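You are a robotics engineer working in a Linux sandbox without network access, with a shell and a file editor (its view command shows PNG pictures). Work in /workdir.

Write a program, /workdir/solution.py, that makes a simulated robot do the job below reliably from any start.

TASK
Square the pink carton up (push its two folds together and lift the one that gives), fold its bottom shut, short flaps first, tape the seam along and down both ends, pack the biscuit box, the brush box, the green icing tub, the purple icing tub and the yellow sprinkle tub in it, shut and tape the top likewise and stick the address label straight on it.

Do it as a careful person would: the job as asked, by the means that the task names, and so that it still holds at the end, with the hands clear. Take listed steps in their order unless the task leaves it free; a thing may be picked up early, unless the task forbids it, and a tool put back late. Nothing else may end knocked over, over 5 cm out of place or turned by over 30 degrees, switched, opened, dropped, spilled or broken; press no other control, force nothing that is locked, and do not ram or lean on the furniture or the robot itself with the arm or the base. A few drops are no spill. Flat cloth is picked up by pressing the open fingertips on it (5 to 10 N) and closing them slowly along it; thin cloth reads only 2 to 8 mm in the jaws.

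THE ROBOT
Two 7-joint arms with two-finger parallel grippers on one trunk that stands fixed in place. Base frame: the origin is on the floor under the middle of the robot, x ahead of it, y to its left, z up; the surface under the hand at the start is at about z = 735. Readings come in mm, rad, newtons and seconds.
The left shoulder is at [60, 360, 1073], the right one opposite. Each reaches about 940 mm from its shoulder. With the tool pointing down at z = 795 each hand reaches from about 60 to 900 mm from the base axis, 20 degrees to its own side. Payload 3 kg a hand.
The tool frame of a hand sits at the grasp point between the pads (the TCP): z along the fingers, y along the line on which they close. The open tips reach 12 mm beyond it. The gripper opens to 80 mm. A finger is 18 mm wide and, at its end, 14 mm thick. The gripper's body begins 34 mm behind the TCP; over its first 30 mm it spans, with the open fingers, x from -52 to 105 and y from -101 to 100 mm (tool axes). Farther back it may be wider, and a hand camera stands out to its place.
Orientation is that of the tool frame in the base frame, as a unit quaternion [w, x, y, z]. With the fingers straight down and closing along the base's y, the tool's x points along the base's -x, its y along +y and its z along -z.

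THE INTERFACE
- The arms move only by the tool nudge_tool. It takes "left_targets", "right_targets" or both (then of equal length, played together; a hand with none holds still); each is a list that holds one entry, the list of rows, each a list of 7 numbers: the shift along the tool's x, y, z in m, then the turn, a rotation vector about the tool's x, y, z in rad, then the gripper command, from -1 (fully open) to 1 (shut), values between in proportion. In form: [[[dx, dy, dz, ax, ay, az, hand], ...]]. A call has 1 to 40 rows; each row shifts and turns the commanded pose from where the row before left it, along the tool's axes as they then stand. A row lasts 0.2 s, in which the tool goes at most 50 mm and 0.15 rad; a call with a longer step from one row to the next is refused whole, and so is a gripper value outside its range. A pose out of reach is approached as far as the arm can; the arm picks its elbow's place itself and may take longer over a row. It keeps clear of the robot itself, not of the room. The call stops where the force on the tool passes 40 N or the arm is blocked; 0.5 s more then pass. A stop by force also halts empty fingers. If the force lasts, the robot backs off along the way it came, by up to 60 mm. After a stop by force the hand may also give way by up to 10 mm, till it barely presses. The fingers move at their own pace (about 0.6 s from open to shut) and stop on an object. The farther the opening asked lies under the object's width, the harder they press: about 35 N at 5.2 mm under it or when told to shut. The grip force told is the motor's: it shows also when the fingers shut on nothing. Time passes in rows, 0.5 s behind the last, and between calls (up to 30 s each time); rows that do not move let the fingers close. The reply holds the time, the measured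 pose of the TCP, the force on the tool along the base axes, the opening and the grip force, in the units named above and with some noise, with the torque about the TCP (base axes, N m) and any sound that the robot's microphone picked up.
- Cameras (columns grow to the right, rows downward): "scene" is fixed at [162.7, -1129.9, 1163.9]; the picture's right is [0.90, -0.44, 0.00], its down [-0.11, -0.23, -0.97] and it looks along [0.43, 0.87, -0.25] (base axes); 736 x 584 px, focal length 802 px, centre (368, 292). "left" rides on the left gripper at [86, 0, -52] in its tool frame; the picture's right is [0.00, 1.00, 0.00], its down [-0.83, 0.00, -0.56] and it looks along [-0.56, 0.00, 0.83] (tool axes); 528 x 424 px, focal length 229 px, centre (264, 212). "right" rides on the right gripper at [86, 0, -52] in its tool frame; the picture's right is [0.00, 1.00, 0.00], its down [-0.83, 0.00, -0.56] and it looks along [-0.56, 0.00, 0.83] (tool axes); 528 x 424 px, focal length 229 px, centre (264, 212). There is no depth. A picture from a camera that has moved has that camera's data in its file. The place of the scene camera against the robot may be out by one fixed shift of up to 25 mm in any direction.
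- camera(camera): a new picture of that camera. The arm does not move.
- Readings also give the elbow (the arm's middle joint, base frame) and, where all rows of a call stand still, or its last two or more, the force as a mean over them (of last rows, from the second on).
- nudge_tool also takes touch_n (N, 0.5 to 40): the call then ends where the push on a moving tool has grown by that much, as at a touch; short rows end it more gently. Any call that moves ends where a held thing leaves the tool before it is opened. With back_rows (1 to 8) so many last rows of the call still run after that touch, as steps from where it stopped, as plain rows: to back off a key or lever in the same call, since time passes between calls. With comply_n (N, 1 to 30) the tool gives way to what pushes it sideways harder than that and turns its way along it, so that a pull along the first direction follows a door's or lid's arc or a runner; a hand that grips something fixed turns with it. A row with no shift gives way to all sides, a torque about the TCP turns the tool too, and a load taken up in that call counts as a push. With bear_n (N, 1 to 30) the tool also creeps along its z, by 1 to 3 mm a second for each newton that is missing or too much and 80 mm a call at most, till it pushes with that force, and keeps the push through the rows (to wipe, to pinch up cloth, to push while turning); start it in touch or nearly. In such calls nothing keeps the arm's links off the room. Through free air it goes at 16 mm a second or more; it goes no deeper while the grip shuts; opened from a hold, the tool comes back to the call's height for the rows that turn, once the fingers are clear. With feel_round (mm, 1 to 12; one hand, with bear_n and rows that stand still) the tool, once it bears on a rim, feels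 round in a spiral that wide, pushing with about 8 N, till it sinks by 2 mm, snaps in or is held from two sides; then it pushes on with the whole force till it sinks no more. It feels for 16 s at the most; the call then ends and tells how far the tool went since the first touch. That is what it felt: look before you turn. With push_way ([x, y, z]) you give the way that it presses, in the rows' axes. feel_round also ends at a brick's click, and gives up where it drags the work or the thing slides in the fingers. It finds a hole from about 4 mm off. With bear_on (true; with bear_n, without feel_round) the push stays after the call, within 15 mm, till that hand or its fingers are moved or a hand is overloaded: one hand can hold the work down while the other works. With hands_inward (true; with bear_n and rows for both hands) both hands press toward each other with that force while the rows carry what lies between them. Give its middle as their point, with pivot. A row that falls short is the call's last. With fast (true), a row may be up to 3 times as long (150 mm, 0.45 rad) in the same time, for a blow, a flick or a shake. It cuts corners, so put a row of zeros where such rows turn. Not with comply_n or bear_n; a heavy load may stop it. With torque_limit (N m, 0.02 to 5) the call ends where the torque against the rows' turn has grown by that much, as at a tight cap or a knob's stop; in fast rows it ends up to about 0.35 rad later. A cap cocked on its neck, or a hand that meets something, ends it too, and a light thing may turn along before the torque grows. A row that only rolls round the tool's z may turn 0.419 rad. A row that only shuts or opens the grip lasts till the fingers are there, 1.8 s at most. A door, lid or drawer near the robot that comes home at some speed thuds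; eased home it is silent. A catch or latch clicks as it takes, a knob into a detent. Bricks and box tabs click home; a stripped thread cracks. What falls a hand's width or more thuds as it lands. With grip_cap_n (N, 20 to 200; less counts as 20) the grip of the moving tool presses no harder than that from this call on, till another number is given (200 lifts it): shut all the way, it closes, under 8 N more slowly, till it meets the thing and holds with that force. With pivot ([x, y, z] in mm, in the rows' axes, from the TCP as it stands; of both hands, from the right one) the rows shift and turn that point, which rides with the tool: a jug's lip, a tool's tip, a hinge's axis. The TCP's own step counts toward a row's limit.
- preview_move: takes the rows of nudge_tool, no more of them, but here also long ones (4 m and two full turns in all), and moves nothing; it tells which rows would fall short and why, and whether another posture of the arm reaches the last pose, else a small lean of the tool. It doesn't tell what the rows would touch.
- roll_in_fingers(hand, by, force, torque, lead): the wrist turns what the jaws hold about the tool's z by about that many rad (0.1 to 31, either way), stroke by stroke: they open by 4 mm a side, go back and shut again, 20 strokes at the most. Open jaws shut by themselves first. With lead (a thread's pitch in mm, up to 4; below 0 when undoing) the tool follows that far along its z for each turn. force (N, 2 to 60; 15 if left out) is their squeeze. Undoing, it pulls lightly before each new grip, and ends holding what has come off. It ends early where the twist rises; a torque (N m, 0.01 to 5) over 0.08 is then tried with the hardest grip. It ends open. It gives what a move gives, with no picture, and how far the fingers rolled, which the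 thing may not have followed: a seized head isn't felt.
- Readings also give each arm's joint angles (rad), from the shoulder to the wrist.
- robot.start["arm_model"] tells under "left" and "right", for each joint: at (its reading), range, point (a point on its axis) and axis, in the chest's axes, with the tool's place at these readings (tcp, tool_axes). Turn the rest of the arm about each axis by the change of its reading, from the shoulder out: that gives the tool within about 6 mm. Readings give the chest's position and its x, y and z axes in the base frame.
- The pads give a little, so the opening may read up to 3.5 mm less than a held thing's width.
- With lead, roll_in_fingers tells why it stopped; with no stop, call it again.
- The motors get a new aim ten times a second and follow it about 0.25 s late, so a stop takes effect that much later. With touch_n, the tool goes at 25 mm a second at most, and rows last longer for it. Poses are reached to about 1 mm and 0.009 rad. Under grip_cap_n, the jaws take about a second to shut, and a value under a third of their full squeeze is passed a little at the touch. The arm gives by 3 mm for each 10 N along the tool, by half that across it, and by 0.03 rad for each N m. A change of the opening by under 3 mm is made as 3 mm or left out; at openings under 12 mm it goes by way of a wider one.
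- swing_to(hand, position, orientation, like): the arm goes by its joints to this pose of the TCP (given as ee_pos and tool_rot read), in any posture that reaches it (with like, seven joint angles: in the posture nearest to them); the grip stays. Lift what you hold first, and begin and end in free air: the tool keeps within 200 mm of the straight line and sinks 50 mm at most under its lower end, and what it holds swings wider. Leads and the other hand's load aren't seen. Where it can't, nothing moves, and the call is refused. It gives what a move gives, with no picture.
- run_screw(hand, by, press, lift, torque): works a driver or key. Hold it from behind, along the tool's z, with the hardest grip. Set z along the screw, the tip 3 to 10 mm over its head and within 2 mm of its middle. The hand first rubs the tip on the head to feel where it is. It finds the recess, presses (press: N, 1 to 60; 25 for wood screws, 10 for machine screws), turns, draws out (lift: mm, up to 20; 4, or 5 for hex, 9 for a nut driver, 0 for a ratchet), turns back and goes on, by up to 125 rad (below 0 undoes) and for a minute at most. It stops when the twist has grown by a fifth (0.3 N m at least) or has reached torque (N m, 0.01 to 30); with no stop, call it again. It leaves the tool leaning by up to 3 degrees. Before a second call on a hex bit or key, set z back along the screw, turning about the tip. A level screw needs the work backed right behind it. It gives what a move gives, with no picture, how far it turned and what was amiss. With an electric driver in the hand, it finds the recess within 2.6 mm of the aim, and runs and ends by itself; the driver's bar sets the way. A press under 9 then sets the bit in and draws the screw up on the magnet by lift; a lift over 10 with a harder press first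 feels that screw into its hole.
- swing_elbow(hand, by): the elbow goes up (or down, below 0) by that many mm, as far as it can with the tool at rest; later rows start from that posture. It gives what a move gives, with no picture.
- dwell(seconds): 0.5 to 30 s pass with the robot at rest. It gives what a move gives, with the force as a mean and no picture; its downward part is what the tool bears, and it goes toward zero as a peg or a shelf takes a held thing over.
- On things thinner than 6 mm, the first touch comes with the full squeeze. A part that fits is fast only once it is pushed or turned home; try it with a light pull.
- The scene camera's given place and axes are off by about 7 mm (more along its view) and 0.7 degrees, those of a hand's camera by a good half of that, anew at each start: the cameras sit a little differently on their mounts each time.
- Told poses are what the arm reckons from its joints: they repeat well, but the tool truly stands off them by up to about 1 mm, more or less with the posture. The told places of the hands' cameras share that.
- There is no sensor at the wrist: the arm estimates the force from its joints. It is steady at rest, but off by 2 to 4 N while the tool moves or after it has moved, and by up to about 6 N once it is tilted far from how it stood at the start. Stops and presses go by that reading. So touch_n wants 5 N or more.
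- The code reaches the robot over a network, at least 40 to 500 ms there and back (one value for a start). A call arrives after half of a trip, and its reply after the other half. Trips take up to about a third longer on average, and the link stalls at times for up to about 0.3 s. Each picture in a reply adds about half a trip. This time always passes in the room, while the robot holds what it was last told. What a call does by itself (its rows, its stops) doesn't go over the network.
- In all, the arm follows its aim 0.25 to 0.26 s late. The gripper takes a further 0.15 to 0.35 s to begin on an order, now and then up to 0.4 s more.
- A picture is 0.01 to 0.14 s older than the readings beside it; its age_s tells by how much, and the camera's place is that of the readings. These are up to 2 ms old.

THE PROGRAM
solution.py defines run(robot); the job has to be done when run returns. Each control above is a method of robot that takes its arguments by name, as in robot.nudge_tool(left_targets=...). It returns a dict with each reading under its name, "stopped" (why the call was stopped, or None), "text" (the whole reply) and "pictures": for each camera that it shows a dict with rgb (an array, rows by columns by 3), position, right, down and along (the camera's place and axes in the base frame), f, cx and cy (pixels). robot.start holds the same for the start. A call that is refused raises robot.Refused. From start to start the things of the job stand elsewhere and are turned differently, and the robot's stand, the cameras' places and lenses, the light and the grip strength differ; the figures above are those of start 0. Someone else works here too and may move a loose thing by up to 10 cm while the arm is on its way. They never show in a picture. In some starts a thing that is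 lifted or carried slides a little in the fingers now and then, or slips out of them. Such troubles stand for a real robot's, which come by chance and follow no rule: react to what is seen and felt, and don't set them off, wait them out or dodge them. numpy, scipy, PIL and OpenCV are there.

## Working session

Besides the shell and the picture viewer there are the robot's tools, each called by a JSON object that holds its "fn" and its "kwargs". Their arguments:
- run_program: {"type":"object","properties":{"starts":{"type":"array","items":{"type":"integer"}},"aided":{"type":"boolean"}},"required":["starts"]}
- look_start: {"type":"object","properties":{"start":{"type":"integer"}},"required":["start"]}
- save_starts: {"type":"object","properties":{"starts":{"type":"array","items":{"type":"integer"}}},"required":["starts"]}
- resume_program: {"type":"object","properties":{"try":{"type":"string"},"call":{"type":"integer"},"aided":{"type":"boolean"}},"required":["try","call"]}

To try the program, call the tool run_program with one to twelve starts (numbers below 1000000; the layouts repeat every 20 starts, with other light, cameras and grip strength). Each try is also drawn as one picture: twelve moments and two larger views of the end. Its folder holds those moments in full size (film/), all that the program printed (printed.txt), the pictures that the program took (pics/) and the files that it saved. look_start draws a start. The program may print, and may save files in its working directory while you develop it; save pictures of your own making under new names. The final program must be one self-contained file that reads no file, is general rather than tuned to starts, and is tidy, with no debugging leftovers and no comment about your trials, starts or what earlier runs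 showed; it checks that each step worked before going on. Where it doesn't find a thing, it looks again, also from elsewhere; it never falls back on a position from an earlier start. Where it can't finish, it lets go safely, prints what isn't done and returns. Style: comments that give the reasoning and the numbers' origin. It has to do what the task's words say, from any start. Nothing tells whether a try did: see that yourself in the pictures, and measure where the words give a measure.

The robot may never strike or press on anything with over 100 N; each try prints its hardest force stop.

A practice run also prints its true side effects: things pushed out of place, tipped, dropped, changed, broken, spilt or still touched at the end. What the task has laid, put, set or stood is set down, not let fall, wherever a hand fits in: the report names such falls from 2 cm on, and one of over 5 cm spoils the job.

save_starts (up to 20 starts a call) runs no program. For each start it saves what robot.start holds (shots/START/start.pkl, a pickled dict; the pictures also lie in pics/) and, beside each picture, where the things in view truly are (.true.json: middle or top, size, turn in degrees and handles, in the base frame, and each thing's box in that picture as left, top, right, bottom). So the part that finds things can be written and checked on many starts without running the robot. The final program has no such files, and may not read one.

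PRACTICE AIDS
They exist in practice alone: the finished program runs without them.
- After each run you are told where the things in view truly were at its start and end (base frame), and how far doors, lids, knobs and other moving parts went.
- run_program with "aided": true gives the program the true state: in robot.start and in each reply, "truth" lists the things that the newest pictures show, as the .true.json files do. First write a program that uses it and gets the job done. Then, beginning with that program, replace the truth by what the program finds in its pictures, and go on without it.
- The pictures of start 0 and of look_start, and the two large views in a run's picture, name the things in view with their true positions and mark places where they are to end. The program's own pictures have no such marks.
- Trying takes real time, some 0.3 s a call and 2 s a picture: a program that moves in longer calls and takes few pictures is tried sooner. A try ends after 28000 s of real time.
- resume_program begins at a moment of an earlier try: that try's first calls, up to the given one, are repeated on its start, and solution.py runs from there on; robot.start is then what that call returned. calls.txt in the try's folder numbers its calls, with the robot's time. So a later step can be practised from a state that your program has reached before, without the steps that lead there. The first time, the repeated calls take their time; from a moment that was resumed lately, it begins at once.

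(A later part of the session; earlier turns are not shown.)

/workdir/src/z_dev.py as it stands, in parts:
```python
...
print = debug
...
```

{"fn": "run_program", "kwargs": {"starts": [14,2], "aided": true}}

```text
start 14: the program ran to its end; ended at 141 s after 99 calls; force stops 0; side effects: none; picture: runs/072_start14/film.png
truly, at the start (base frame, mm): pink carton middle [415.0, 15.0, 737.0], turned -90.0 degrees; biscuit box middle [661.0, 51.0, 752.0], turned 150.0 degrees; pink carton inside top [370.0, 15.0, 813.0], turned -90.0 degrees; brush box middle [590.0, -120.0, 745.0], turned -90.0 degrees; green icing tub middle [623.0, -237.0, 753.0], turned -70.0 degrees; purple icing tub middle [318.0, 321.0, 753.0], turned -89.0 degrees; yellow sprinkle tub middle [319.0, 161.0, 753.0], turned 170.0 degrees; address label middle [530.0, 245.0, 810.0], turned -90.0 degrees; carton leaflet middle [769.0, -245.0, 868.0], turned -90.0 degrees; label feeder middle [556.0, 245.0, 772.0], turned -90.0 degrees; pink carton back top flap middle [504.0, -135.0, 746.0], turned to 0.0 degrees (shut 90.0, open 0.0); pink carton right top flap middle [500.0, -165.0, 739.0], turned to -0.0 degrees (shut 90.0, open 0.0); pink carton left top flap middle [500.0, 45.0, 743.0], turned to 0.0 degrees (shut 90.0, open 0.0); pink carton left wall middle [415.0, 45.0, 743.0], turned to 2.0 degrees (shut 90.0, open 0.0); pink carton front top flap middle [504.0, 15.0, 737.0], turned to 0.0 degrees (shut 90.0, open 0.0); red tape gun middle [454.0, -386.0, 764.0], turned 10.0 degrees
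truly, at the end (base frame, mm): pink carton middle [415.0, -60.0, 737.0], turned -90.0 degrees; biscuit box middle [661.0, 51.0, 752.0], turned 150.0 degrees; brush box middle [590.0, -120.0, 745.0], turned -90.0 degrees; green icing tub middle [623.0, -237.0, 753.0], turned -70.0 degrees; purple icing tub middle [318.0, 321.0, 753.0], turned -89.0 degrees; yellow sprinkle tub middle [319.0, 161.0, 753.0], turned 170.0 degrees; address label middle [418.0, -63.0, 892.0], turned 180.0 degrees; pink carton back top flap middle [504.0, -70.0, 890.0], turned to 0.0 degrees (shut 90.0, open 0.0); pink carton back wall middle [415.0, -70.0, 890.0], turned to 93.7 degrees (shut 90.0, open 0.0); pink carton right top flap middle [500.0, -172.0, 813.0], turned to -0.0 degrees (shut 90.0, open 0.0); pink carton right wall middle [415.0, -172.0, 813.0], turned to 86.4 degrees (shut 90.0, open 0.0); pink carton back bottom flap middle [326.0, -70.0, 890.0], turned to 0.0 degrees (shut 90.0, open 0.0); label feeder middle [554.0, 245.0, 772.0], turned -90.0 degrees; pink carton right bottom flap middle [330.0, -172.0, 813.0], turned to -0.0 degrees (shut 90.0, open 0.0); red tape gun middle [454.0, -386.0, 764.0], turned 10.0 degrees; pink carton left top flap middle [500.0, 42.0, 814.0], turned to -0.0 degrees (shut 90.0, open 0.0)
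truly, parts that move: pink carton back top flap turns from 90 (shut) to 0 (open) degrees: 0 at the start, 0 to 0 on the way, 0 at the end; pink carton right top flap turns from 90 (shut) to 0 (open) degrees: -0 at the start, -0 to -0 on the way, -0 at the end; pink carton left top flap turns from 90 (shut) to 0 (open) degrees: 0 at the start, 0 to 0 on the way, -0 at the end; pink carton left wall turns from 90 (shut) to 0 (open) degrees: 2 at the start, 2 to 135 on the way, 86.4 at the end; pink carton front top flap turns from 90 (shut) to 0 (open) degrees: 0 at the start, 0 to 0.1 on the way, 0.1 at the end; pink carton back wall turns from 90 (shut) to 0 (open) degrees: 178 at the start, 45 to 178 on the way, 93.7 at the end; pink carton right wall turns from 90 (shut) to 0 (open) degrees: 2 at the start, 2 to 135 on the way, 86.4 at the end; pink carton right bottom flap turns from 90 (shut) to 0 (open) degrees: -0 at the start, -0 to -0 on the way, -0 at the end

start 2: the program ran to its end; ended at 97 s after 60 calls; force stops 0; side effects: parcel label is still touched; picture: runs/072_start2/film.png
truly, at the start (base frame, mm): pink carton middle [515.0, 115.0, 737.0], turned -90.0 degrees; biscuit box middle [782.0, 221.0, 752.0], turned -108.0 degrees; pink carton inside top [470.0, 115.0, 813.0], turned -90.0 degrees; brush box middle [704.0, -9.0, 745.0], turned -72.0 degrees; green icing tub middle [723.0, -145.0, 753.0], turned 170.0 degrees; purple icing tub middle [518.0, 286.0, 753.0], turned -159.0 degrees; yellow sprinkle tub middle [407.0, 414.0, 753.0], turned -58.0 degrees; address label middle [630.0, 345.0, 810.0], turned -90.0 degrees; label feeder middle [656.0, 345.0, 772.0], turned -90.0 degrees; red tape gun middle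 [554.0, -286.0, 764.0], turned 10.0 degrees; pink carton left bottom flap middle [430.0, 145.0, 743.0], turned to 0.0 degrees (shut 90.0, open 0.0); pink carton left wall middle [515.0, 145.0, 743.0], turned to 2.0 degrees (shut 90.0, open 0.0); pink carton left top flap middle [600.0, 145.0, 743.0], turned to 0.0 degrees (shut 90.0, open 0.0); pink carton front bottom flap middle [426.0, 115.0, 737.0], turned to 0.0 degrees (shut 90.0, open 0.0); pink carton front top flap middle [604.0, 115.0, 737.0], turned to 0.0 degrees (shut 90.0, open 0.0)
truly, at the end (base frame, mm): pink carton middle [514.0, 30.0, 737.0], turned -90.0 degrees; biscuit box middle [782.0, 221.0, 752.0], turned -108.0 degrees; brush box middle [704.0, -9.0, 745.0], turned -72.0 degrees; green icing tub middle [723.0, -145.0, 753.0], turned 170.0 degrees; yellow sprinkle tub middle [407.0, 414.0, 753.0], turned -58.0 degrees; address label middle [519.0, 24.0, 915.0], turned 180.0 degrees; pink carton back wall middle [515.0, 26.0, 891.0], turned to 91.7 degrees (shut 90.0, open 0.0); pink carton back bottom flap middle [426.0, 26.0, 891.0], turned to 0.0 degrees (shut 90.0, open 0.0); pink carton back top flap middle [604.0, 26.0, 890.0], turned to 0.0 degrees (shut 90.0, open 0.0); pink carton left wall middle [514.0, 135.0, 814.0], turned to 88.3 degrees (shut 90.0, open 0.0); pink carton left bottom flap middle [429.0, 135.0, 814.0], turned to -0.0 degrees (shut 90.0, open 0.0); pink carton left top flap middle [599.0, 135.0, 814.0], turned to -0.0 degrees (shut 90.0, open 0.0); pink carton right wall middle [515.0, -79.0, 814.0], turned to 88.3 degrees (shut 90.0, open 0.0); pink carton right bottom flap middle [430.0, -79.0, 814.0], turned to -0.0 degrees (shut 90.0, open 0.0); pink carton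 right top flap middle [600.0, -78.0, 813.0], turned to -0.0 degrees (shut 90.0, open 0.0); pink carton front bottom flap middle [425.0, 30.0, 737.0], turned to 0.1 degrees (shut 90.0, open 0.0)
truly, parts that move: pink carton left bottom flap turns from 90 (shut) to 0 (open) degrees: 0 at the start, 0 to 0 on the way, -0 at the end; pink carton left wall turns from 90 (shut) to 0 (open) degrees: 2 at the start, 2 to 135 on the way, 88.3 at the end; pink carton left top flap turns from 90 (shut) to 0 (open) degrees: 0 at the start, 0 to 0 on the way, -0 at the end; pink carton front bottom flap turns from 90 (shut) to 0 (open) degrees: 0 at the start, 0 to 0.1 on the way, 0.1 at the end; pink carton front top flap turns from 90 (shut) to 0 (open) degrees: 0 at the start, 0 to 0.1 on the way, 0.1 at the end; pink carton back wall turns from 90 (shut) to 0 (open) degrees: 178 at the start, 45 to 178 on the way, 91.7 at the end; pink carton back bottom flap turns from 90 (shut) to 0 (open) degrees: 0 at the start, 0 to 0 on the way, 0 at the end; pink carton right wall turns from 90 (shut) to 0 (open) degrees: 2 at the start, 2 to 135 on the way, 88.3 at the end
TROUBLE a pose was out of reach
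```

```bash
cd /workdir; for s in 2 14; do grep -v '^ready\|^{\|stopped in' runs/072_start$s/log.txt | awk '/^away/,0' | sed 's/| R\[.*\] F/| RF/' | cut -c1-120 | tail -22 | grep -v '^ #'; done
```

```text
away #31 t=56.0 L[515.1 247.4 949.5] F[ 0.5  1.1 -2.2] w50.0 g0 | RF[ 0.3  0.6 -0.6] w80.0 g0
     tube [515. 135. 735.] -90.0 theta 89.7 z 737.0 tilt 0 back [515.0, 29.0, 890.0]
pinched #47 t=76.2 L[581.5 337.9 832.6] F[-0.8 -0.1 -0.8] w0.5 g26 | RF[-0.3  0.1 -1.2] w80.0 g0
   label pinched [316.8 149.  -68.5] yaw -90.0 tilt 5 [-81.5 -55.5]
   label hanging [-28.2  36.   83.5] yaw 0.0 tilt 63 [ 33.5 133.5]
   >> left hand out of reach, approached as far as the arm can: row 24 (row 24: joint 6 at its end (1 is at the shoulder
away #31 t=54.5 L[414.6 147.4 950.5] F[-0.4  1.1 -3. ] w49.9 g0 | RF[ 1.2 -0.4 -0.5] w79.9 g0
     tube [415.  37. 735.] -90.0 theta 89.6 z 737.0 tilt 0 back [415.0, -69.0, 890.0]
pinched #47 t=73.1 L[481.6 237.4 831.5] F[ 3.1  0.5 -7.8] w0.5 g39 | RF[0.2 0.6 0.6] w79.9 g0
   label pinched [314.  148.  -68.5] yaw -90.0 tilt 4 [-81.5 -56.5]
   label hanging [-29.   35.   83.5] yaw 0.0 tilt 64 [ 33.5 133.5]
   label laid [-2.  35.  18.5] yaw 0.0 tilt 2 [ 0.5 35.5]
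press True #62 t=98.3 L[409.8 -25.5 921.9] F[ 3.2  0.8 -3.5] w0.5 g39 | RF[-2.4 -2.3 12. ] w36.5 g0
press True #66 t=102.7 L[409.6 -25.6 921.7] F[ 1.2  0.6 -4.3] w0.5 g39 | RF[-1.8 -1.5 10.4] w36.2 g0
open #67 t=104.7 L[409.7 -25.6 922.6] F[ 1.4  0.6 -1.8] w8.9 g0 | RF[-1.9 -1.1 10.5] w36.2 g0
   label open [-1.  36.  16.5] yaw 0.0 tilt 3 [ 0.5 32.5]
out #70 t=107.7 L[408.9   1.5 939.6] F[ 0.3  1.1 -1.9] w8.9 g0 | RF[-1.6 -1.4 10.5] w36.2 g0
   label out [ 5.  36.   1.5] yaw 0.0 tilt 3 [0.5 3.5]
press True #78 t=119.5 L[ 580.3  420.2 1200.1] F[-1.6  0.9 -1.8] w8.9 g0 | RF[-1.2 -0.2  8.8] w36.5 g1
press True #82 t=124.0 L[ 580.3  420.3 1200.1] F[-0.4  0.3 -1.1] w8.9 g0 | RF[-0.3  0.8  8.2] w36.5 g1
press True #86 t=128.5 L[ 580.3  420.2 1200.1] F[-0.7  0.5 -2. ] w8.9 g0 | RF[-1.3 -0.1  8.9] w36.5 g1
press True #90 t=133.7 L[ 580.2  420.3 1200.1] F[-1.   1.3 -1.6] w8.9 g0 | RF[-1.6 -0.2  7.8] w36.5 g0
   label done [ 6.  36.   0.5] yaw 0.0 tilt 0 [0.5 0.5]
   label done [ 6.  36.   0.5] yaw 0.0 tilt 0 [0.5 0.5]
```

```bash
cd /workdir; cat dev/rect.py; cat dev/truths.py | head -20; python3 - <<'E'
import json,glob,cv2,numpy as np
ims=[]
for s in (0,4,8,13,14,17):
    L=[json.loads(l) for l in open(f'runs/066_start{s}/looks.jsonl')]
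    fs=sorted(glob.glob(f'runs/066_start{s}/pics/*.png')); fs=[f for f in fs if '/000_' not in f]
    row=[cv2.resize(cv2.imread(f),(264,212),interpolation=cv2.INTER_AREA) for f in fs[1:6]]
    ims.append(np.hstack(row))
cv2.imwrite('v/m.png',np.vstack(ims)); print(fs[:7], [ (l['n'],l['cams']) for l in L[:3]]); print(open(fs[1][:-4]+'.json').read()[:600])
E
```

```text
import sys,cv2,numpy as np,json
def load(f):
    c=json.load(open(f[:-4]+'.json')); c={k:np.array(v) for k,v in c.items()}; c['rgb']=cv2.imread(f); return c
def proj(c,P):
    d=np.asarray(P,float)-c['position']; z=d@c['along']
    return np.stack([c['cx']+c['f']*(d@c['right'])/z-0.5, c['cy']+c['f']*(d@c['down'])/z-0.5],-1)
def rect(c,o,u,v,ur,vr,s,grid=10):
    o,u,v=map(lambda a:np.array(a,float),(o,u,v))
    U,V=np.meshgrid(np.arange(ur[0],ur[1],1/s),np.arange(vr[1],vr[0],-1/s))
    px=proj(c,o+U[...,None]*u+V[...,None]*v).astype(np.float32)
    im=cv2.remap(c['rgb'],px[...,0],px[...,1],cv2.INTER_CUBIC)
    if grid:
        ov=im.copy()
        for a in range(int(np.ceil(ur[0]/grid))*grid,int(ur[1]),grid):
            x=int((a-ur[0])*s); cv2.line(ov,(x,0),(x,im.shape[0]),(255,255,0),1); cv2.putText(im,str(a),(x+1,10),0,0.35,(255,0,0),1);cv2.putText(ov,str(a),(x+1,10),0,0.35,(255,0,0),1)
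        for a in range(int(np.ceil(vr[0]/grid))*grid,int(vr[1]),grid):
            y=int((vr[1]-a)*s); cv2.line(ov,(0,y),(im.shape[1],y),(255,255,0),1); cv2.putText(im,str(a),(0,y-1),0,0.35,(255,0,0),1);cv2.putText(ov,str(a),(0,y-1),0,0.35,(255,0,0),1)
        im=cv2.addWeighted(im,0.7,ov,0.3,0)
    return im
import json,glob
def things(i):
    seen={}
    for f in sorted(glob.glob(f'/workdir/shots/{i}/pics/000_*.true.json')):
        for t in json.load(open(f))['things']: seen[t['name']]=t
    return seen
def carton(i):
    T=things(i)
    if 'pink carton' in T: c=T['pink carton']; return A(*c['centre']),c['yaw']
    w=T.get('pink carton back wall') 
    v=-A(*w['axis'])*np.sign(-w['axis'][0]); u=np.cross(v,Z)
    return A(*w['centre'][:2],737)-u*150, round(float(np.degrees(np.arctan2(u[1],u[0]))))
['runs/066_start17/pics/003_scene.png', 'runs/066_start17/pics/004_left.png', 'runs/066_start17/pics/005_right.png', 'runs/066_start17/pics/009_left.png', 'runs/066_start17/pics/010_right.png', 'runs/066_start17/pics/014_left.png', 'runs/066_start17/pics/015_right.png'] [(5, ['scene', 'left', 'right']), (9, ['left', 'right']), (13, ['left', 'right'])]
{"position": [393.6, 300.2, 1191.7], "right": [-0.0014, 1.0, -0.0008], "down": [0.8269, 0.0015, 0.5625], "along": [0.5625, 0.0001, -0.8269], "f": 229.4, "cx": 264.0, "cy": 212.0, "age_s": 0.1}
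```

View /workdir/v/m.png

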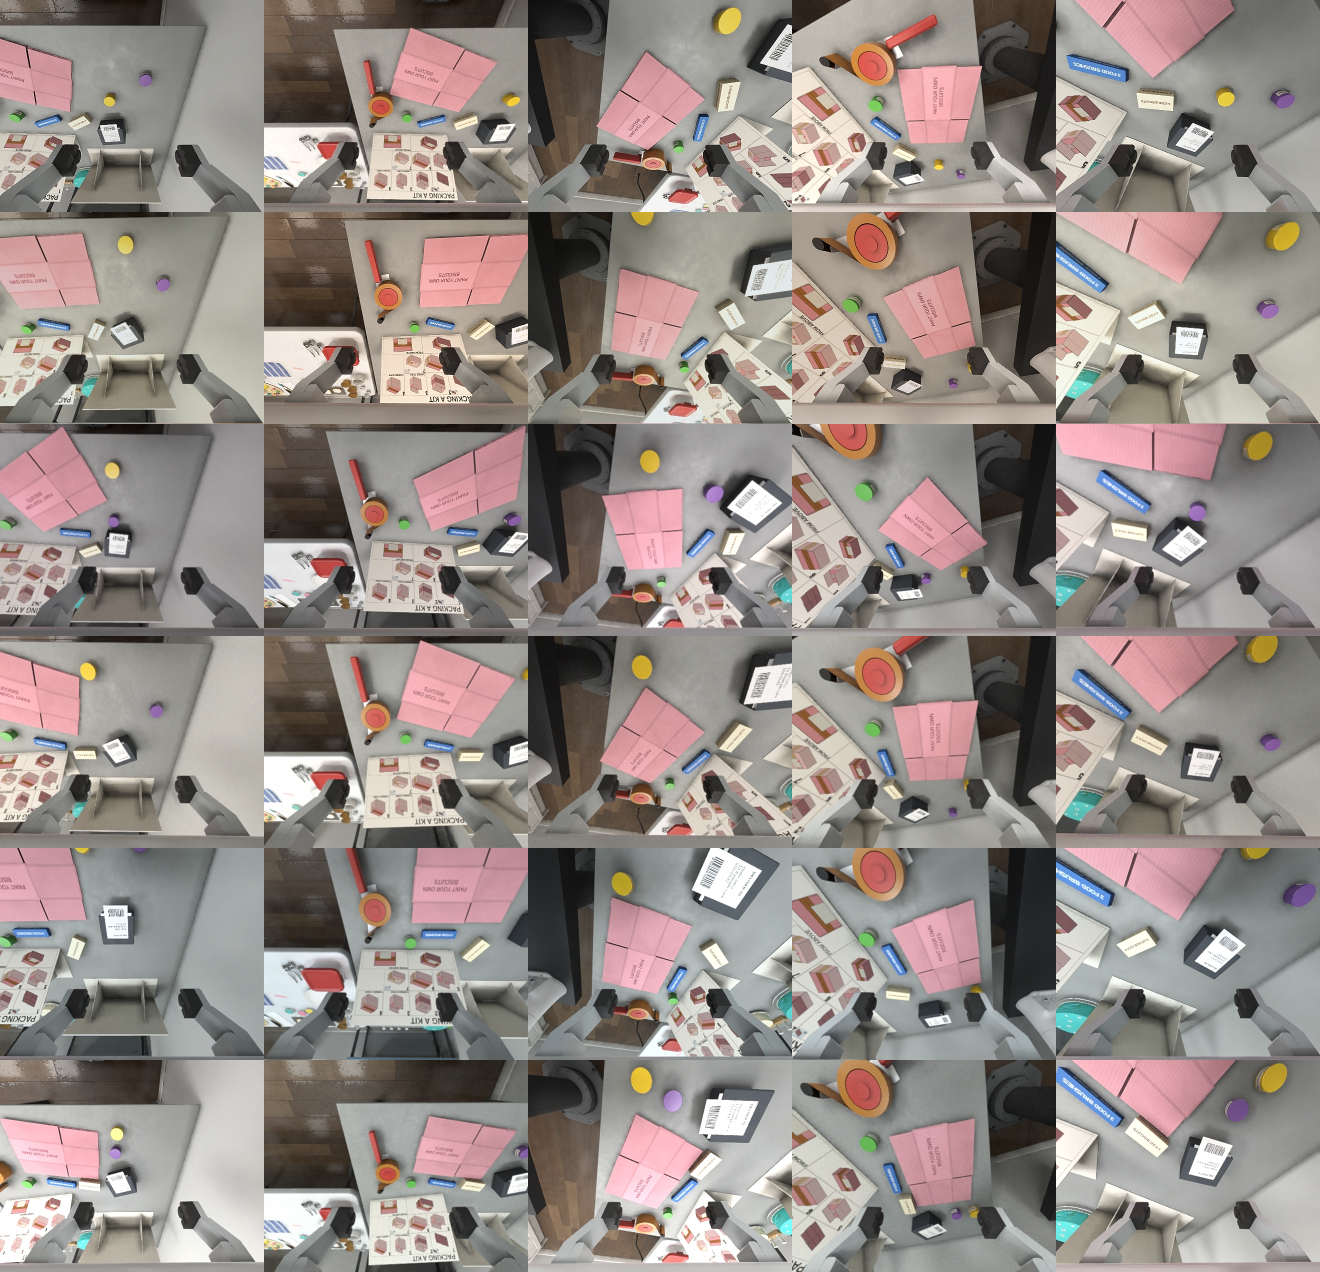

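```bash
cd /workdir; ls; wc -l src/*.py; ls dev; ls runs | tail -30
```

```text
__pycache__
dev
pics
runs
shots
solution.py
src
start0
v
   88 src/a_base.py
  300 src/b_arm.py
   61 src/c_things.py
   86 src/d_truth.py
  110 src/e_stand.py
   92 src/f_flaps.py
  111 src/g_carry.py
  135 src/h_tape.py
  104 src/i_pack.py
   82 src/j_label.py
   46 src/z_dev.py
 1215 total
b.sh
dip.py
dip2.py
e1.py
e10.py
e11.py
e12.py
e13.py
e14.py
e15.py
e16.py
e17.py
e18.py
e2.py
e20.py
e21.py
e22.py
e23.py
e24.py
e25.py
e26.py
e27.py
e28.py
e29.py
e3.py
e30.py
e31.py
e32.py
e33.py
e4.py
e5.py
e6.py
e7.py
e8.py
e9.py
fake.py
flap0.py
gun0.py
kin.py
kin2.py
last.sh
lay.py
lib0.py
maps.py
model0.py
mont.py
move0.py
off.py
off2.py
old_e_stand.py
pic.sh
plan0.py
rect.py
scan1.py
stand0.py
t1.py
t2.py
t3.py
t4.py
t5.py
t6.py
truths.py
057_start6
057_start8
057_start9
058_start6
059_start6
060_start13
061_start13
062_start13
063_start13
064_start9
065_start14
065_start17
065_start5
065_start8
066_start0
066_start13
066_start14
066_start17
066_start4
066_start8
067_start8
068_start4
069_start14
069_start4
070_start14
070_start4
071_start14
071_start18
072_start14
072_start2
```

```bash
cd /workdir; cat src/a_base.py src/b_arm.py
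```

```text
import re
from collections import Counter

import cv2
import numpy as np
from scipy.spatial.transform import Rotation

X, Y, Z = np.eye(3)
DOWN = np.diag([-1.0, 1.0, -1.0])      # tool axes with the fingers straight down
HANDS = ('left', 'right')


class Trouble(Exception):
    """A step has not gone as meant; whoever catches this looks again before going on."""


# ---------------------------------------------------------------- geometry
# Lengths are mm and angles degrees. A pose is (position, matrix of axes); a way is a list of poses.

def vec(*v):
    return np.array(v, float)


def unit(v):
    return np.asarray(v, float) / np.linalg.norm(v)


def sind(a):
    return np.sin(np.radians(a))


def cosd(a):
    return np.cos(np.radians(a))


def heading(v):
    return np.degrees(np.arctan2(v[1], v[0]))


def wrap(angle, period=360):
    return (angle + period / 2) % period - period / 2


def rot(axis, angle):
    return Rotation.from_rotvec(unit(axis) * np.radians(angle)).as_matrix()


def frame(z, x):
    """Axes with this z, and with their x as near to the given one as can be."""
    z = unit(z)
    x = unit(x - z * np.dot(x, z))
    return np.column_stack([x, np.cross(z, x), z])


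def shifted(pose, by):
    return pose[0] + by, pose[1]


def steps_between(a, b, step, turn):
    """How many steps of at most `step` mm and `turn` rad lead from one pose to the other."""
    angle = Rotation.from_matrix(a[1].T @ b[1]).magnitude()
    return int(max(1, np.ceil(max(np.linalg.norm(b[0] - a[0]) / step, angle / turn) - 1e-6)))


def between(a, b, n):
    spin = Rotation.from_matrix(a[1].T @ b[1]).as_rotvec()
    return [(a[0] + (b[0] - a[0]) * k, a[1] @ Rotation.from_rotvec(spin * k).as_matrix())
            for k in np.arange(1, n + 1) / n]


def filled(ways, step, turn):
    """The hands' ways (of equal length) with poses put in between, still in step with each other."""
    out = {hand: [way[0]] for hand, way in ways.items()}
    for k in range(1, len(next(iter(ways.values())))):
        n = max(steps_between(way[k - 1], way[k], step, turn) for way in ways.values())
        for hand, way in ways.items():
            out[hand] += between(way[k - 1], way[k], n)
    return out


def part(ways, start, stop=None):
    return {hand: way[start:stop] for hand, way in ways.items()}


def paired(moments):
    """A list of (left pose, right pose) as the two hands' ways."""
    return {hand: [m[i] for m in moments] for i, hand in enumerate(HANDS)}


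# ---------------------------------------------------------------- the arms

class Arm:
    """One arm's kinematics from robot.start['arm_model'], for many postures at once."""

    # Balls (x, y, z, radius; tool axes) that wrap the fingers, the gripper's body, its camera and the wrist.
    HAND = np.array([[0, y, -5, 18] for y in (-45, 45)]
                    + [[0, y, -66, 33] for y in (-72, -36, 0, 36, 72)] + [[0, y, -110, 28] for y in (-62, 62)]
                    + [[86, 0, -52, 20], [55, 0, -78, 12], [-36, 0, -66, 18]]
                    + [[0, 0, -115, 44], [0, 0, -160, 46], [0, 0, -207, 52], [0, 0, -240, 46]], float)
    LINK_RADII = vec(65, 70, 60, 58, 36, 50, 55)       # upper arm, elbow, then along the forearm

    def __init__(self, model, chest, side):
        self.side = side
        self.zero, self.limits = np.array(model['at']), np.array(model['range'])
        self.points, self.axes = np.array(model['point']) + chest, np.array([unit(a) for a in model['axis']])
        self.tcp, self.tool = np.array(model['tcp']) + chest, np.array(model['tool_axes']).T
        self.cross = np.array([np.cross(np.eye(3), a) for a in self.axes])
        self.load = np.zeros((0, 4))                   # balls round what the hand holds

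    def forward(self, q):
        d = (q - self.zero)[:, :, None, None]
        turns = np.eye(3) + np.sin(d) * self.cross + (1 - np.cos(d)) * (self.cross @ self.cross)
        R, t = np.tile(np.eye(3), (len(q), 1, 1)), np.zeros((len(q), 3))
        points, axes = np.empty((len(q), 7, 3)), np.empty((len(q), 7, 3))
        for i in range(7):
            points[:, i], axes[:, i] = R @ self.points[i] + t, R @ self.axes[i]
            R = R @ turns[:, i]
            t = points[:, i] - R @ self.points[i]
        return R @ self.tcp + t, R @ self.tool, points, axes

    def inverse(self, pose, q, rounds=3):
        """Damped least-motion steps toward the pose, as the robot takes them; also the error left."""
        for k in range(rounds + 1):
            p, R, points, axes = self.forward(q)
            e = np.hstack([(pose[0] - p) / 300, Rotation.from_matrix(pose[1] @ R.transpose(0, 2, 1)).as_rotvec()])
            error = np.abs(e).max(1)
            if k == rounds or error.max() < 2e-3:
                return q, error
            J = np.concatenate([np.cross(axes, p[:, None] - points) / 300, axes], 2)
            dq = (J @ np.linalg.solve(J.transpose(0, 2, 1) @ J + 1e-3 * np.eye(6), e[..., None]))[..., 0]
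            q = np.clip(q + dq * np.minimum(1, 0.4 / (np.abs(dq).max(1, keepdims=True) + 1e-9)), *self.limits.T)

    def postures(self, pose, now):
        """Distinct postures that reach the pose, from seeds near the present one and spread widely."""
        rng = np.random.default_rng(0)
        q = rng.uniform([-1.0, -0.6, -1.0, 1.2, -2.3, -0.3, -3.4], [1.4, 1.0, 1.0, 2.8, 2.3, 2.8, 1.9], (90, 7))
        q[0], q[1:20] = now, now + rng.normal(0, 0.3, (19, 7))
        q, error = self.inverse(pose, np.clip(q, *self.limits.T), 40)
        kept = []
        for one in q[error < 3e-3]:
            if all(np.abs(one - other).max() > 0.12 for other in kept):
                kept.append(one)
        return np.array(kept).reshape(-1, 7)

    def follow(self, q, way):
        track = []
        for pose in way:
            q, error = self.inverse(pose, q)
            track.append((q, error))
        return map(np.array, zip(*track))

    def balls(self, q):
        """Balls (x, y, z, radius) round the links (the first 7), the gripper (the next 12), the wrist and the load."""
        p, R, points, axes = self.forward(q.reshape(-1, 7))
        elbow, wrist, beam = points[:, 3], points[:, 4], -self.side * 80 * axes[:, 5]
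        forearm = 384 * np.sign(np.sum(axes[:, 4] * (wrist - elbow), 1, keepdims=True)) * axes[:, 4]
        links = np.stack([(points[:, 1] + 2 * points[:, 2]) / 3, elbow, wrist - 0.8 * forearm, wrist - 0.55 * forearm,
                          wrist - 0.28 * forearm + beam, wrist + beam, wrist], 1)
        carried = np.vstack([self.HAND, self.load])
        middles = np.concatenate([links, p[:, None] + carried[:, :3] @ R.transpose(0, 2, 1)], 1)
        radii = np.broadcast_to(np.r_[self.LINK_RADII, carried[:, 3]][:, None], (*middles.shape[:2], 1))
        return np.concatenate([middles, radii], 2).reshape(*q.shape[:-1], -1, 4)


def gap_between(a, b, grippers=False):
    """Least gap between two arms' balls. Gripper against gripper may be left out: those are placed on purpose."""
    a, b = a[..., :, None, :], b[..., None, :, :]
    gaps = np.linalg.norm(a[..., :3] - b[..., :3], axis=-1) - a[..., 3] - b[..., 3]
    if not grippers:
        gaps[..., 7:19, 7:19] = np.inf
    return gaps.min((-1, -2))


def gap_to_blocks(balls, blocks):
    """Least gap to blocks that stand on the work top: (x, y, yaw, half length, half width, top, corner radius)."""
    x, y, z, r = np.moveaxis(balls, -1, 0)
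    gaps = np.full(x.shape, 500.0)
    for bx, by, yaw, length, width, top, corner in blocks:
        along, across = (x - bx) * cosd(yaw) + (y - by) * sind(yaw), (y - by) * cosd(yaw) - (x - bx) * sind(yaw)
        along, across = np.abs(along) - length + corner, np.abs(across) - width + corner
        aside = np.hypot(np.maximum(along, 0), np.maximum(across, 0)) + np.minimum(np.maximum(along, across), 0) - corner
        inside = np.minimum(np.maximum(aside, z - top), 0)
        gaps = np.minimum(gaps, np.hypot(np.maximum(aside, 0), np.maximum(z - top, 0)) + inside)
    return (gaps - r).min(-1)


def hand_balls(way, opening):
    """Small balls over fingers, body, camera, back plate and wrist, at each pose of the way."""
    shape = np.array([[0, side * (opening / 2 + y), z, 9] for side in (1, -1) for y, z in ((6, 4), (9, -10), (14, -25))]
                     + [[x, y, z, r] for wide, z, r in ((14, -40, 6), (22, -70, 10), (18, -95, 10)) for x in (wide, -wide)
                        for y in np.linspace(r - 101, 101 - r, 11)]
                     + [[92, 0, -61, 21], [55, 0, -78, 10]] + [[-48, y, z, 5] for y in (14, -14) for z in (-55, -84)]
                     + Arm.HAND[-4:].tolist())
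    return np.vstack([np.c_[p + shape[:, :3] @ R.T, shape[:, 3]] for p, R in way])


def gap_to_room(balls, blocks):
    """Least gap to the wall on the left, to the trunk and, for the links, to what stands on the work top."""
    x, y, z, r = np.moveaxis(balls, -1, 0)
    return np.min([(np.minimum(535 - y, np.hypot(x + 20, y) - 150) - r).min(-1), (z - r - TABLE)[..., :7].min(-1),
                   gap_to_blocks(balls[..., :7, :], blocks)], 0)


def plan(arms, now, ways, blocks, stay=(), alone=False):
    """Postures to begin the ways in, best first, as (score, {hand: joint angles}).

    The robot keeps its posture along rows, so the start has to suit the whole way. The score is the
    least of: room to the joints' limits in rad, gaps in 100 mm, and a penalty for poses out of reach.
    Hands in `stay` keep the posture they have; with `alone` the other arm will be out of the way.
    """
    ways, found = filled(ways, 40, 0.15), {}
    for hand, arm in arms.items():
        if hand not in ways:
            found[hand] = now[hand][None], np.ones(1), np.zeros(1), arm.balls(now[hand][None])[None]
            continue
        q = now[hand][None] if hand in stay else arm.postures(ways[hand][0], now[hand])
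        if not len(q):
            return []
        track, error = arm.follow(q, ways[hand])
        balls = arm.balls(track)
        room = np.minimum(track - arm.limits[:, 0], arm.limits[:, 1] - track).min((0, 2))
        score = np.min([room - 10 * np.maximum(error.max(0) - 0.01, 0), gap_to_room(balls, blocks).min(0) / 100,
                        (balls[:, :, 1, 2].min(0) - 1050) / 300], 0)
        # A short swing, a smooth track and an upright elbow are liked.
        cost = (0.02 * np.linalg.norm(q - now[hand], axis=1) + 0.03 * np.abs(track[:, :, [0, 2]]).mean((0, 2))
                + 0.1 * np.abs(np.diff(track, axis=0, append=track[-1:])).max((0, 2)))
        best = np.argsort(cost - np.minimum(score, 0.35))[:12]
        found[hand] = q[best], score[best], cost[best], balls[::2, best]
    (ql, sl, cl, bl), (qr, sr, cr, br) = found['left'], found['right']
    score = np.minimum(sl[:, None], sr)
    if not alone:
        score = np.minimum(score, gap_between(bl[:, :, None], br[:, None]).min(0) / 100)
    merit = np.minimum(score, 0.3) + (0.3 * np.minimum(sl, 0.35) - cl)[:, None] + 0.3 * np.minimum(sr, 0.35) - cr
    order = zip(*np.unravel_index(np.argsort(-merit, axis=None), merit.shape))
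    return [(score[i, j], {'left': ql[i], 'right': qr[j]}) for i, j in order]


HOME = {'left': (vec(480, 300, 1140), DOWN), 'right': (vec(480, -300, 1140), DOWN)}     # with a view of the work
PARK = {'left': (vec(580, 420, 1200), DOWN), 'right': (vec(580, -420, 1200), DOWN)}     # out of the other's way


def other(hand):
    return HANDS[hand == 'left']


class Bot:
    """The robot, moved by poses in the base frame."""

    def __init__(self, robot):
        self.robot, self.reading, self.heard = robot, dict(robot.start), Counter()
        chest = np.array(robot.start['chest position'])
        self.arms = {hand: Arm(robot.start['arm_model'][hand], chest, side) for hand, side in zip(HANDS, (1, -1))}
        self.aim = {hand: self.pose(hand) for hand in HANDS}
        self.blocks = {}                               # what stands about, by name
        self.opening = {hand: 0 if self.get(hand, 'grip_force') > 5 else min(self.get(hand, 'grip_width'), 80)
                        for hand in HANDS}

    def get(self, hand, what):
        return np.array(self.reading[f'{hand}_{what}'], float)

    def pose(self, hand):
        w, x, y, z = self.get(hand, 'tool_rot')
        return self.get(hand, 'ee_pos'), Rotation.from_quat([x, y, z, w]).as_matrix()

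    def call(self, control, **arguments):
        try:
            reply = getattr(self.robot, control)(**arguments)
        except self.robot.Refused as refusal:
            raise Trouble(f'{control} refused: {refusal}')
        self.reading.update(reply)
        for sounds in re.findall(r'heard: (.*)', reply['text']):
            self.heard.update(sounds.split(', '))
        return reply

    def go(self, ways, step=40, turn=0.13, still=0, jaws=None, **options):
        """Follows the ways by rows of at most `step` mm and `turn` rad, then rests for `still` rows.

        Returns True where a touch that was asked for ended the move; any other stop is a Trouble.
        """
        ways = filled({hand: [self.aim[hand], *way] for hand, way in ways.items()}, step, turn)
        rows = {}
        for hand, way in ways.items():
            way += way[-1:] * still
            if jaws is not None:
                self.opening[hand] = jaws
            rows[hand] = [[*map(float, R.T @ (q - p) / 1000), *map(float, Rotation.from_matrix(R.T @ Q).as_rotvec()),
                           float(1 - self.opening[hand] / 40)] for (p, R), (q, Q) in zip(way, way[1:])]
        for i in range(0, len(rows[hand]), 40):
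            reply = self.call('nudge_tool', **{f'{hand}_targets': [rows[hand][i:i + 40]] for hand in ways}, **options)
            if reply['stopped'] or 'out of reach' in reply['text']:
                self.aim.update({hand: self.pose(hand) for hand in ways})
                if reply['stopped'] and 'touch_n' in options:
                    return True
                raise Trouble(reply['stopped'] or 'a pose was out of reach')
        self.aim.update({hand: way[-1] for hand, way in ways.items()})
        return False

    def move(self, hand, *way, **how):
        return self.go({hand: way}, **how)

    def shift(self, hand, by, **how):
        return self.move(hand, shifted(self.aim[hand], by), **how)

    def jaws(self, hand, opening, still=4, **options):
        self.move(hand, self.aim[hand], jaws=opening, still=still, **options)

    def dwell(self, seconds):
        self.call('dwell', seconds=seconds)

    def clutter(self, *but):
        return [block for name, blocks in self.blocks.items() if name not in ('carton', *but) for block in blocks]

    def options(self, ways, **how):
        return plan(self.arms, {hand: self.get(hand, 'joint angles') for hand in HANDS}, ways, self.clutter(), **how)

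    def ready(self, ways, jaws=None, stay=(), alone=False):
        """Swings to the first poses of the ways, in postures that suit the whole of them."""
        options = self.options(ways, stay=stay, alone=alone)
        if not options:
            raise Trouble('no posture reaches the place')
        movers = [hand for hand in ways if hand not in stay]
        if jaws is not None and any(self.opening[hand] != jaws for hand in movers):
            self.go({hand: [self.aim[hand]] for hand in movers}, jaws=jaws)
        for tried, (score, posture) in enumerate(options[:6]):
            debug('ready', movers, f'{score:.2f}', [np.round(posture[hand], 2).tolist() for hand in movers])
            waiting = list(movers)
            while waiting:
                (gap, route), hand = max(((self.route(hand, ways[hand][0], posture[hand], tried > 0), hand)
                                          for hand in waiting), key=lambda r: r[0][0])
                if len(route) > 1 or gap < 15: debug('   route', hand, len(route), gap)
                if not all(self.swing(hand, *leg) for leg in route):
                    break
                waiting.remove(hand)
            else:
                return
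        raise Trouble('the arms find no way to their places')

    def route(self, hand, pose, posture, roundabout):
        """Swings, as (pose, posture), that end there and brush nothing; also their least gap.

        A swing goes evenly by the joints. Where that is not clear, it is made higher up or by way of the rest pose.
        """
        arm, now = self.arms[hand], self.get(hand, 'joint angles')
        neighbour = self.arms[other(hand)].balls(self.get(other(hand), 'joint angles'))
        blocks = self.clutter() + self.blocks.get('carton', [])

        def leg(pose, near):
            return pose, arm.inverse(pose, near[None], 20)[0][0]

        def gap(route):
            stops = [now] + [q for _, q in route]
            gaps = [25]
            for a, b in zip(stops, stops[1:]):
                track = np.linspace(a, b, 16)[1:-1]
                balls, heights = arm.balls(track), arm.forward(np.vstack([a, b, track]))[0][:, 2]
                gaps += [gap_to_blocks(balls, blocks).min(), gap_between(balls, neighbour, True).min(),
                         gap_to_room(balls, blocks).min() + 15, heights[2:].min() - heights[:2].min() + 60]
            return min(gaps)

        goal, rest = (pose, posture), leg(HOME[hand], arm.zero)
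        up, over = leg(shifted(self.aim[hand], 110 * Z), now), leg(shifted(pose, 110 * Z), posture)
        routes = [[rest, goal], [rest, over, goal], [up, rest, goal], [up, rest, over, goal]]
        routes += [] if roundabout else [[goal], [over, goal], [up, goal], [up, over, goal]]
        return max(((gap(route), route) for route in routes), key=lambda r: r[0] - 2 * len(r[1]))

    def swing(self, hand, pose, posture):
        x, y, z, w = map(float, Rotation.from_matrix(pose[1]).as_quat())
        try:
            reply = self.call('swing_to', hand=hand, position=pose[0].tolist(), orientation=[w, x, y, z],
                              like=posture.tolist())
        except Trouble:
            return False
        self.aim[hand] = self.pose(hand)
        if reply['stopped']:
            raise Trouble(reply['stopped'])
        return True

    def rest(self, places, *hands):
        """Swings the hands to their places of rest, HOME or PARK."""
        away = [hand for hand in hands or HANDS if steps_between(self.aim[hand], places[hand], 5, 0.1) > 1]
        if away:
            self.ready({hand: [places[hand]] for hand in away})

    def home(self, *hands):
        self.rest(HOME, *hands)

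    def park(self, *hands):
        self.rest(PARK, *hands)
```

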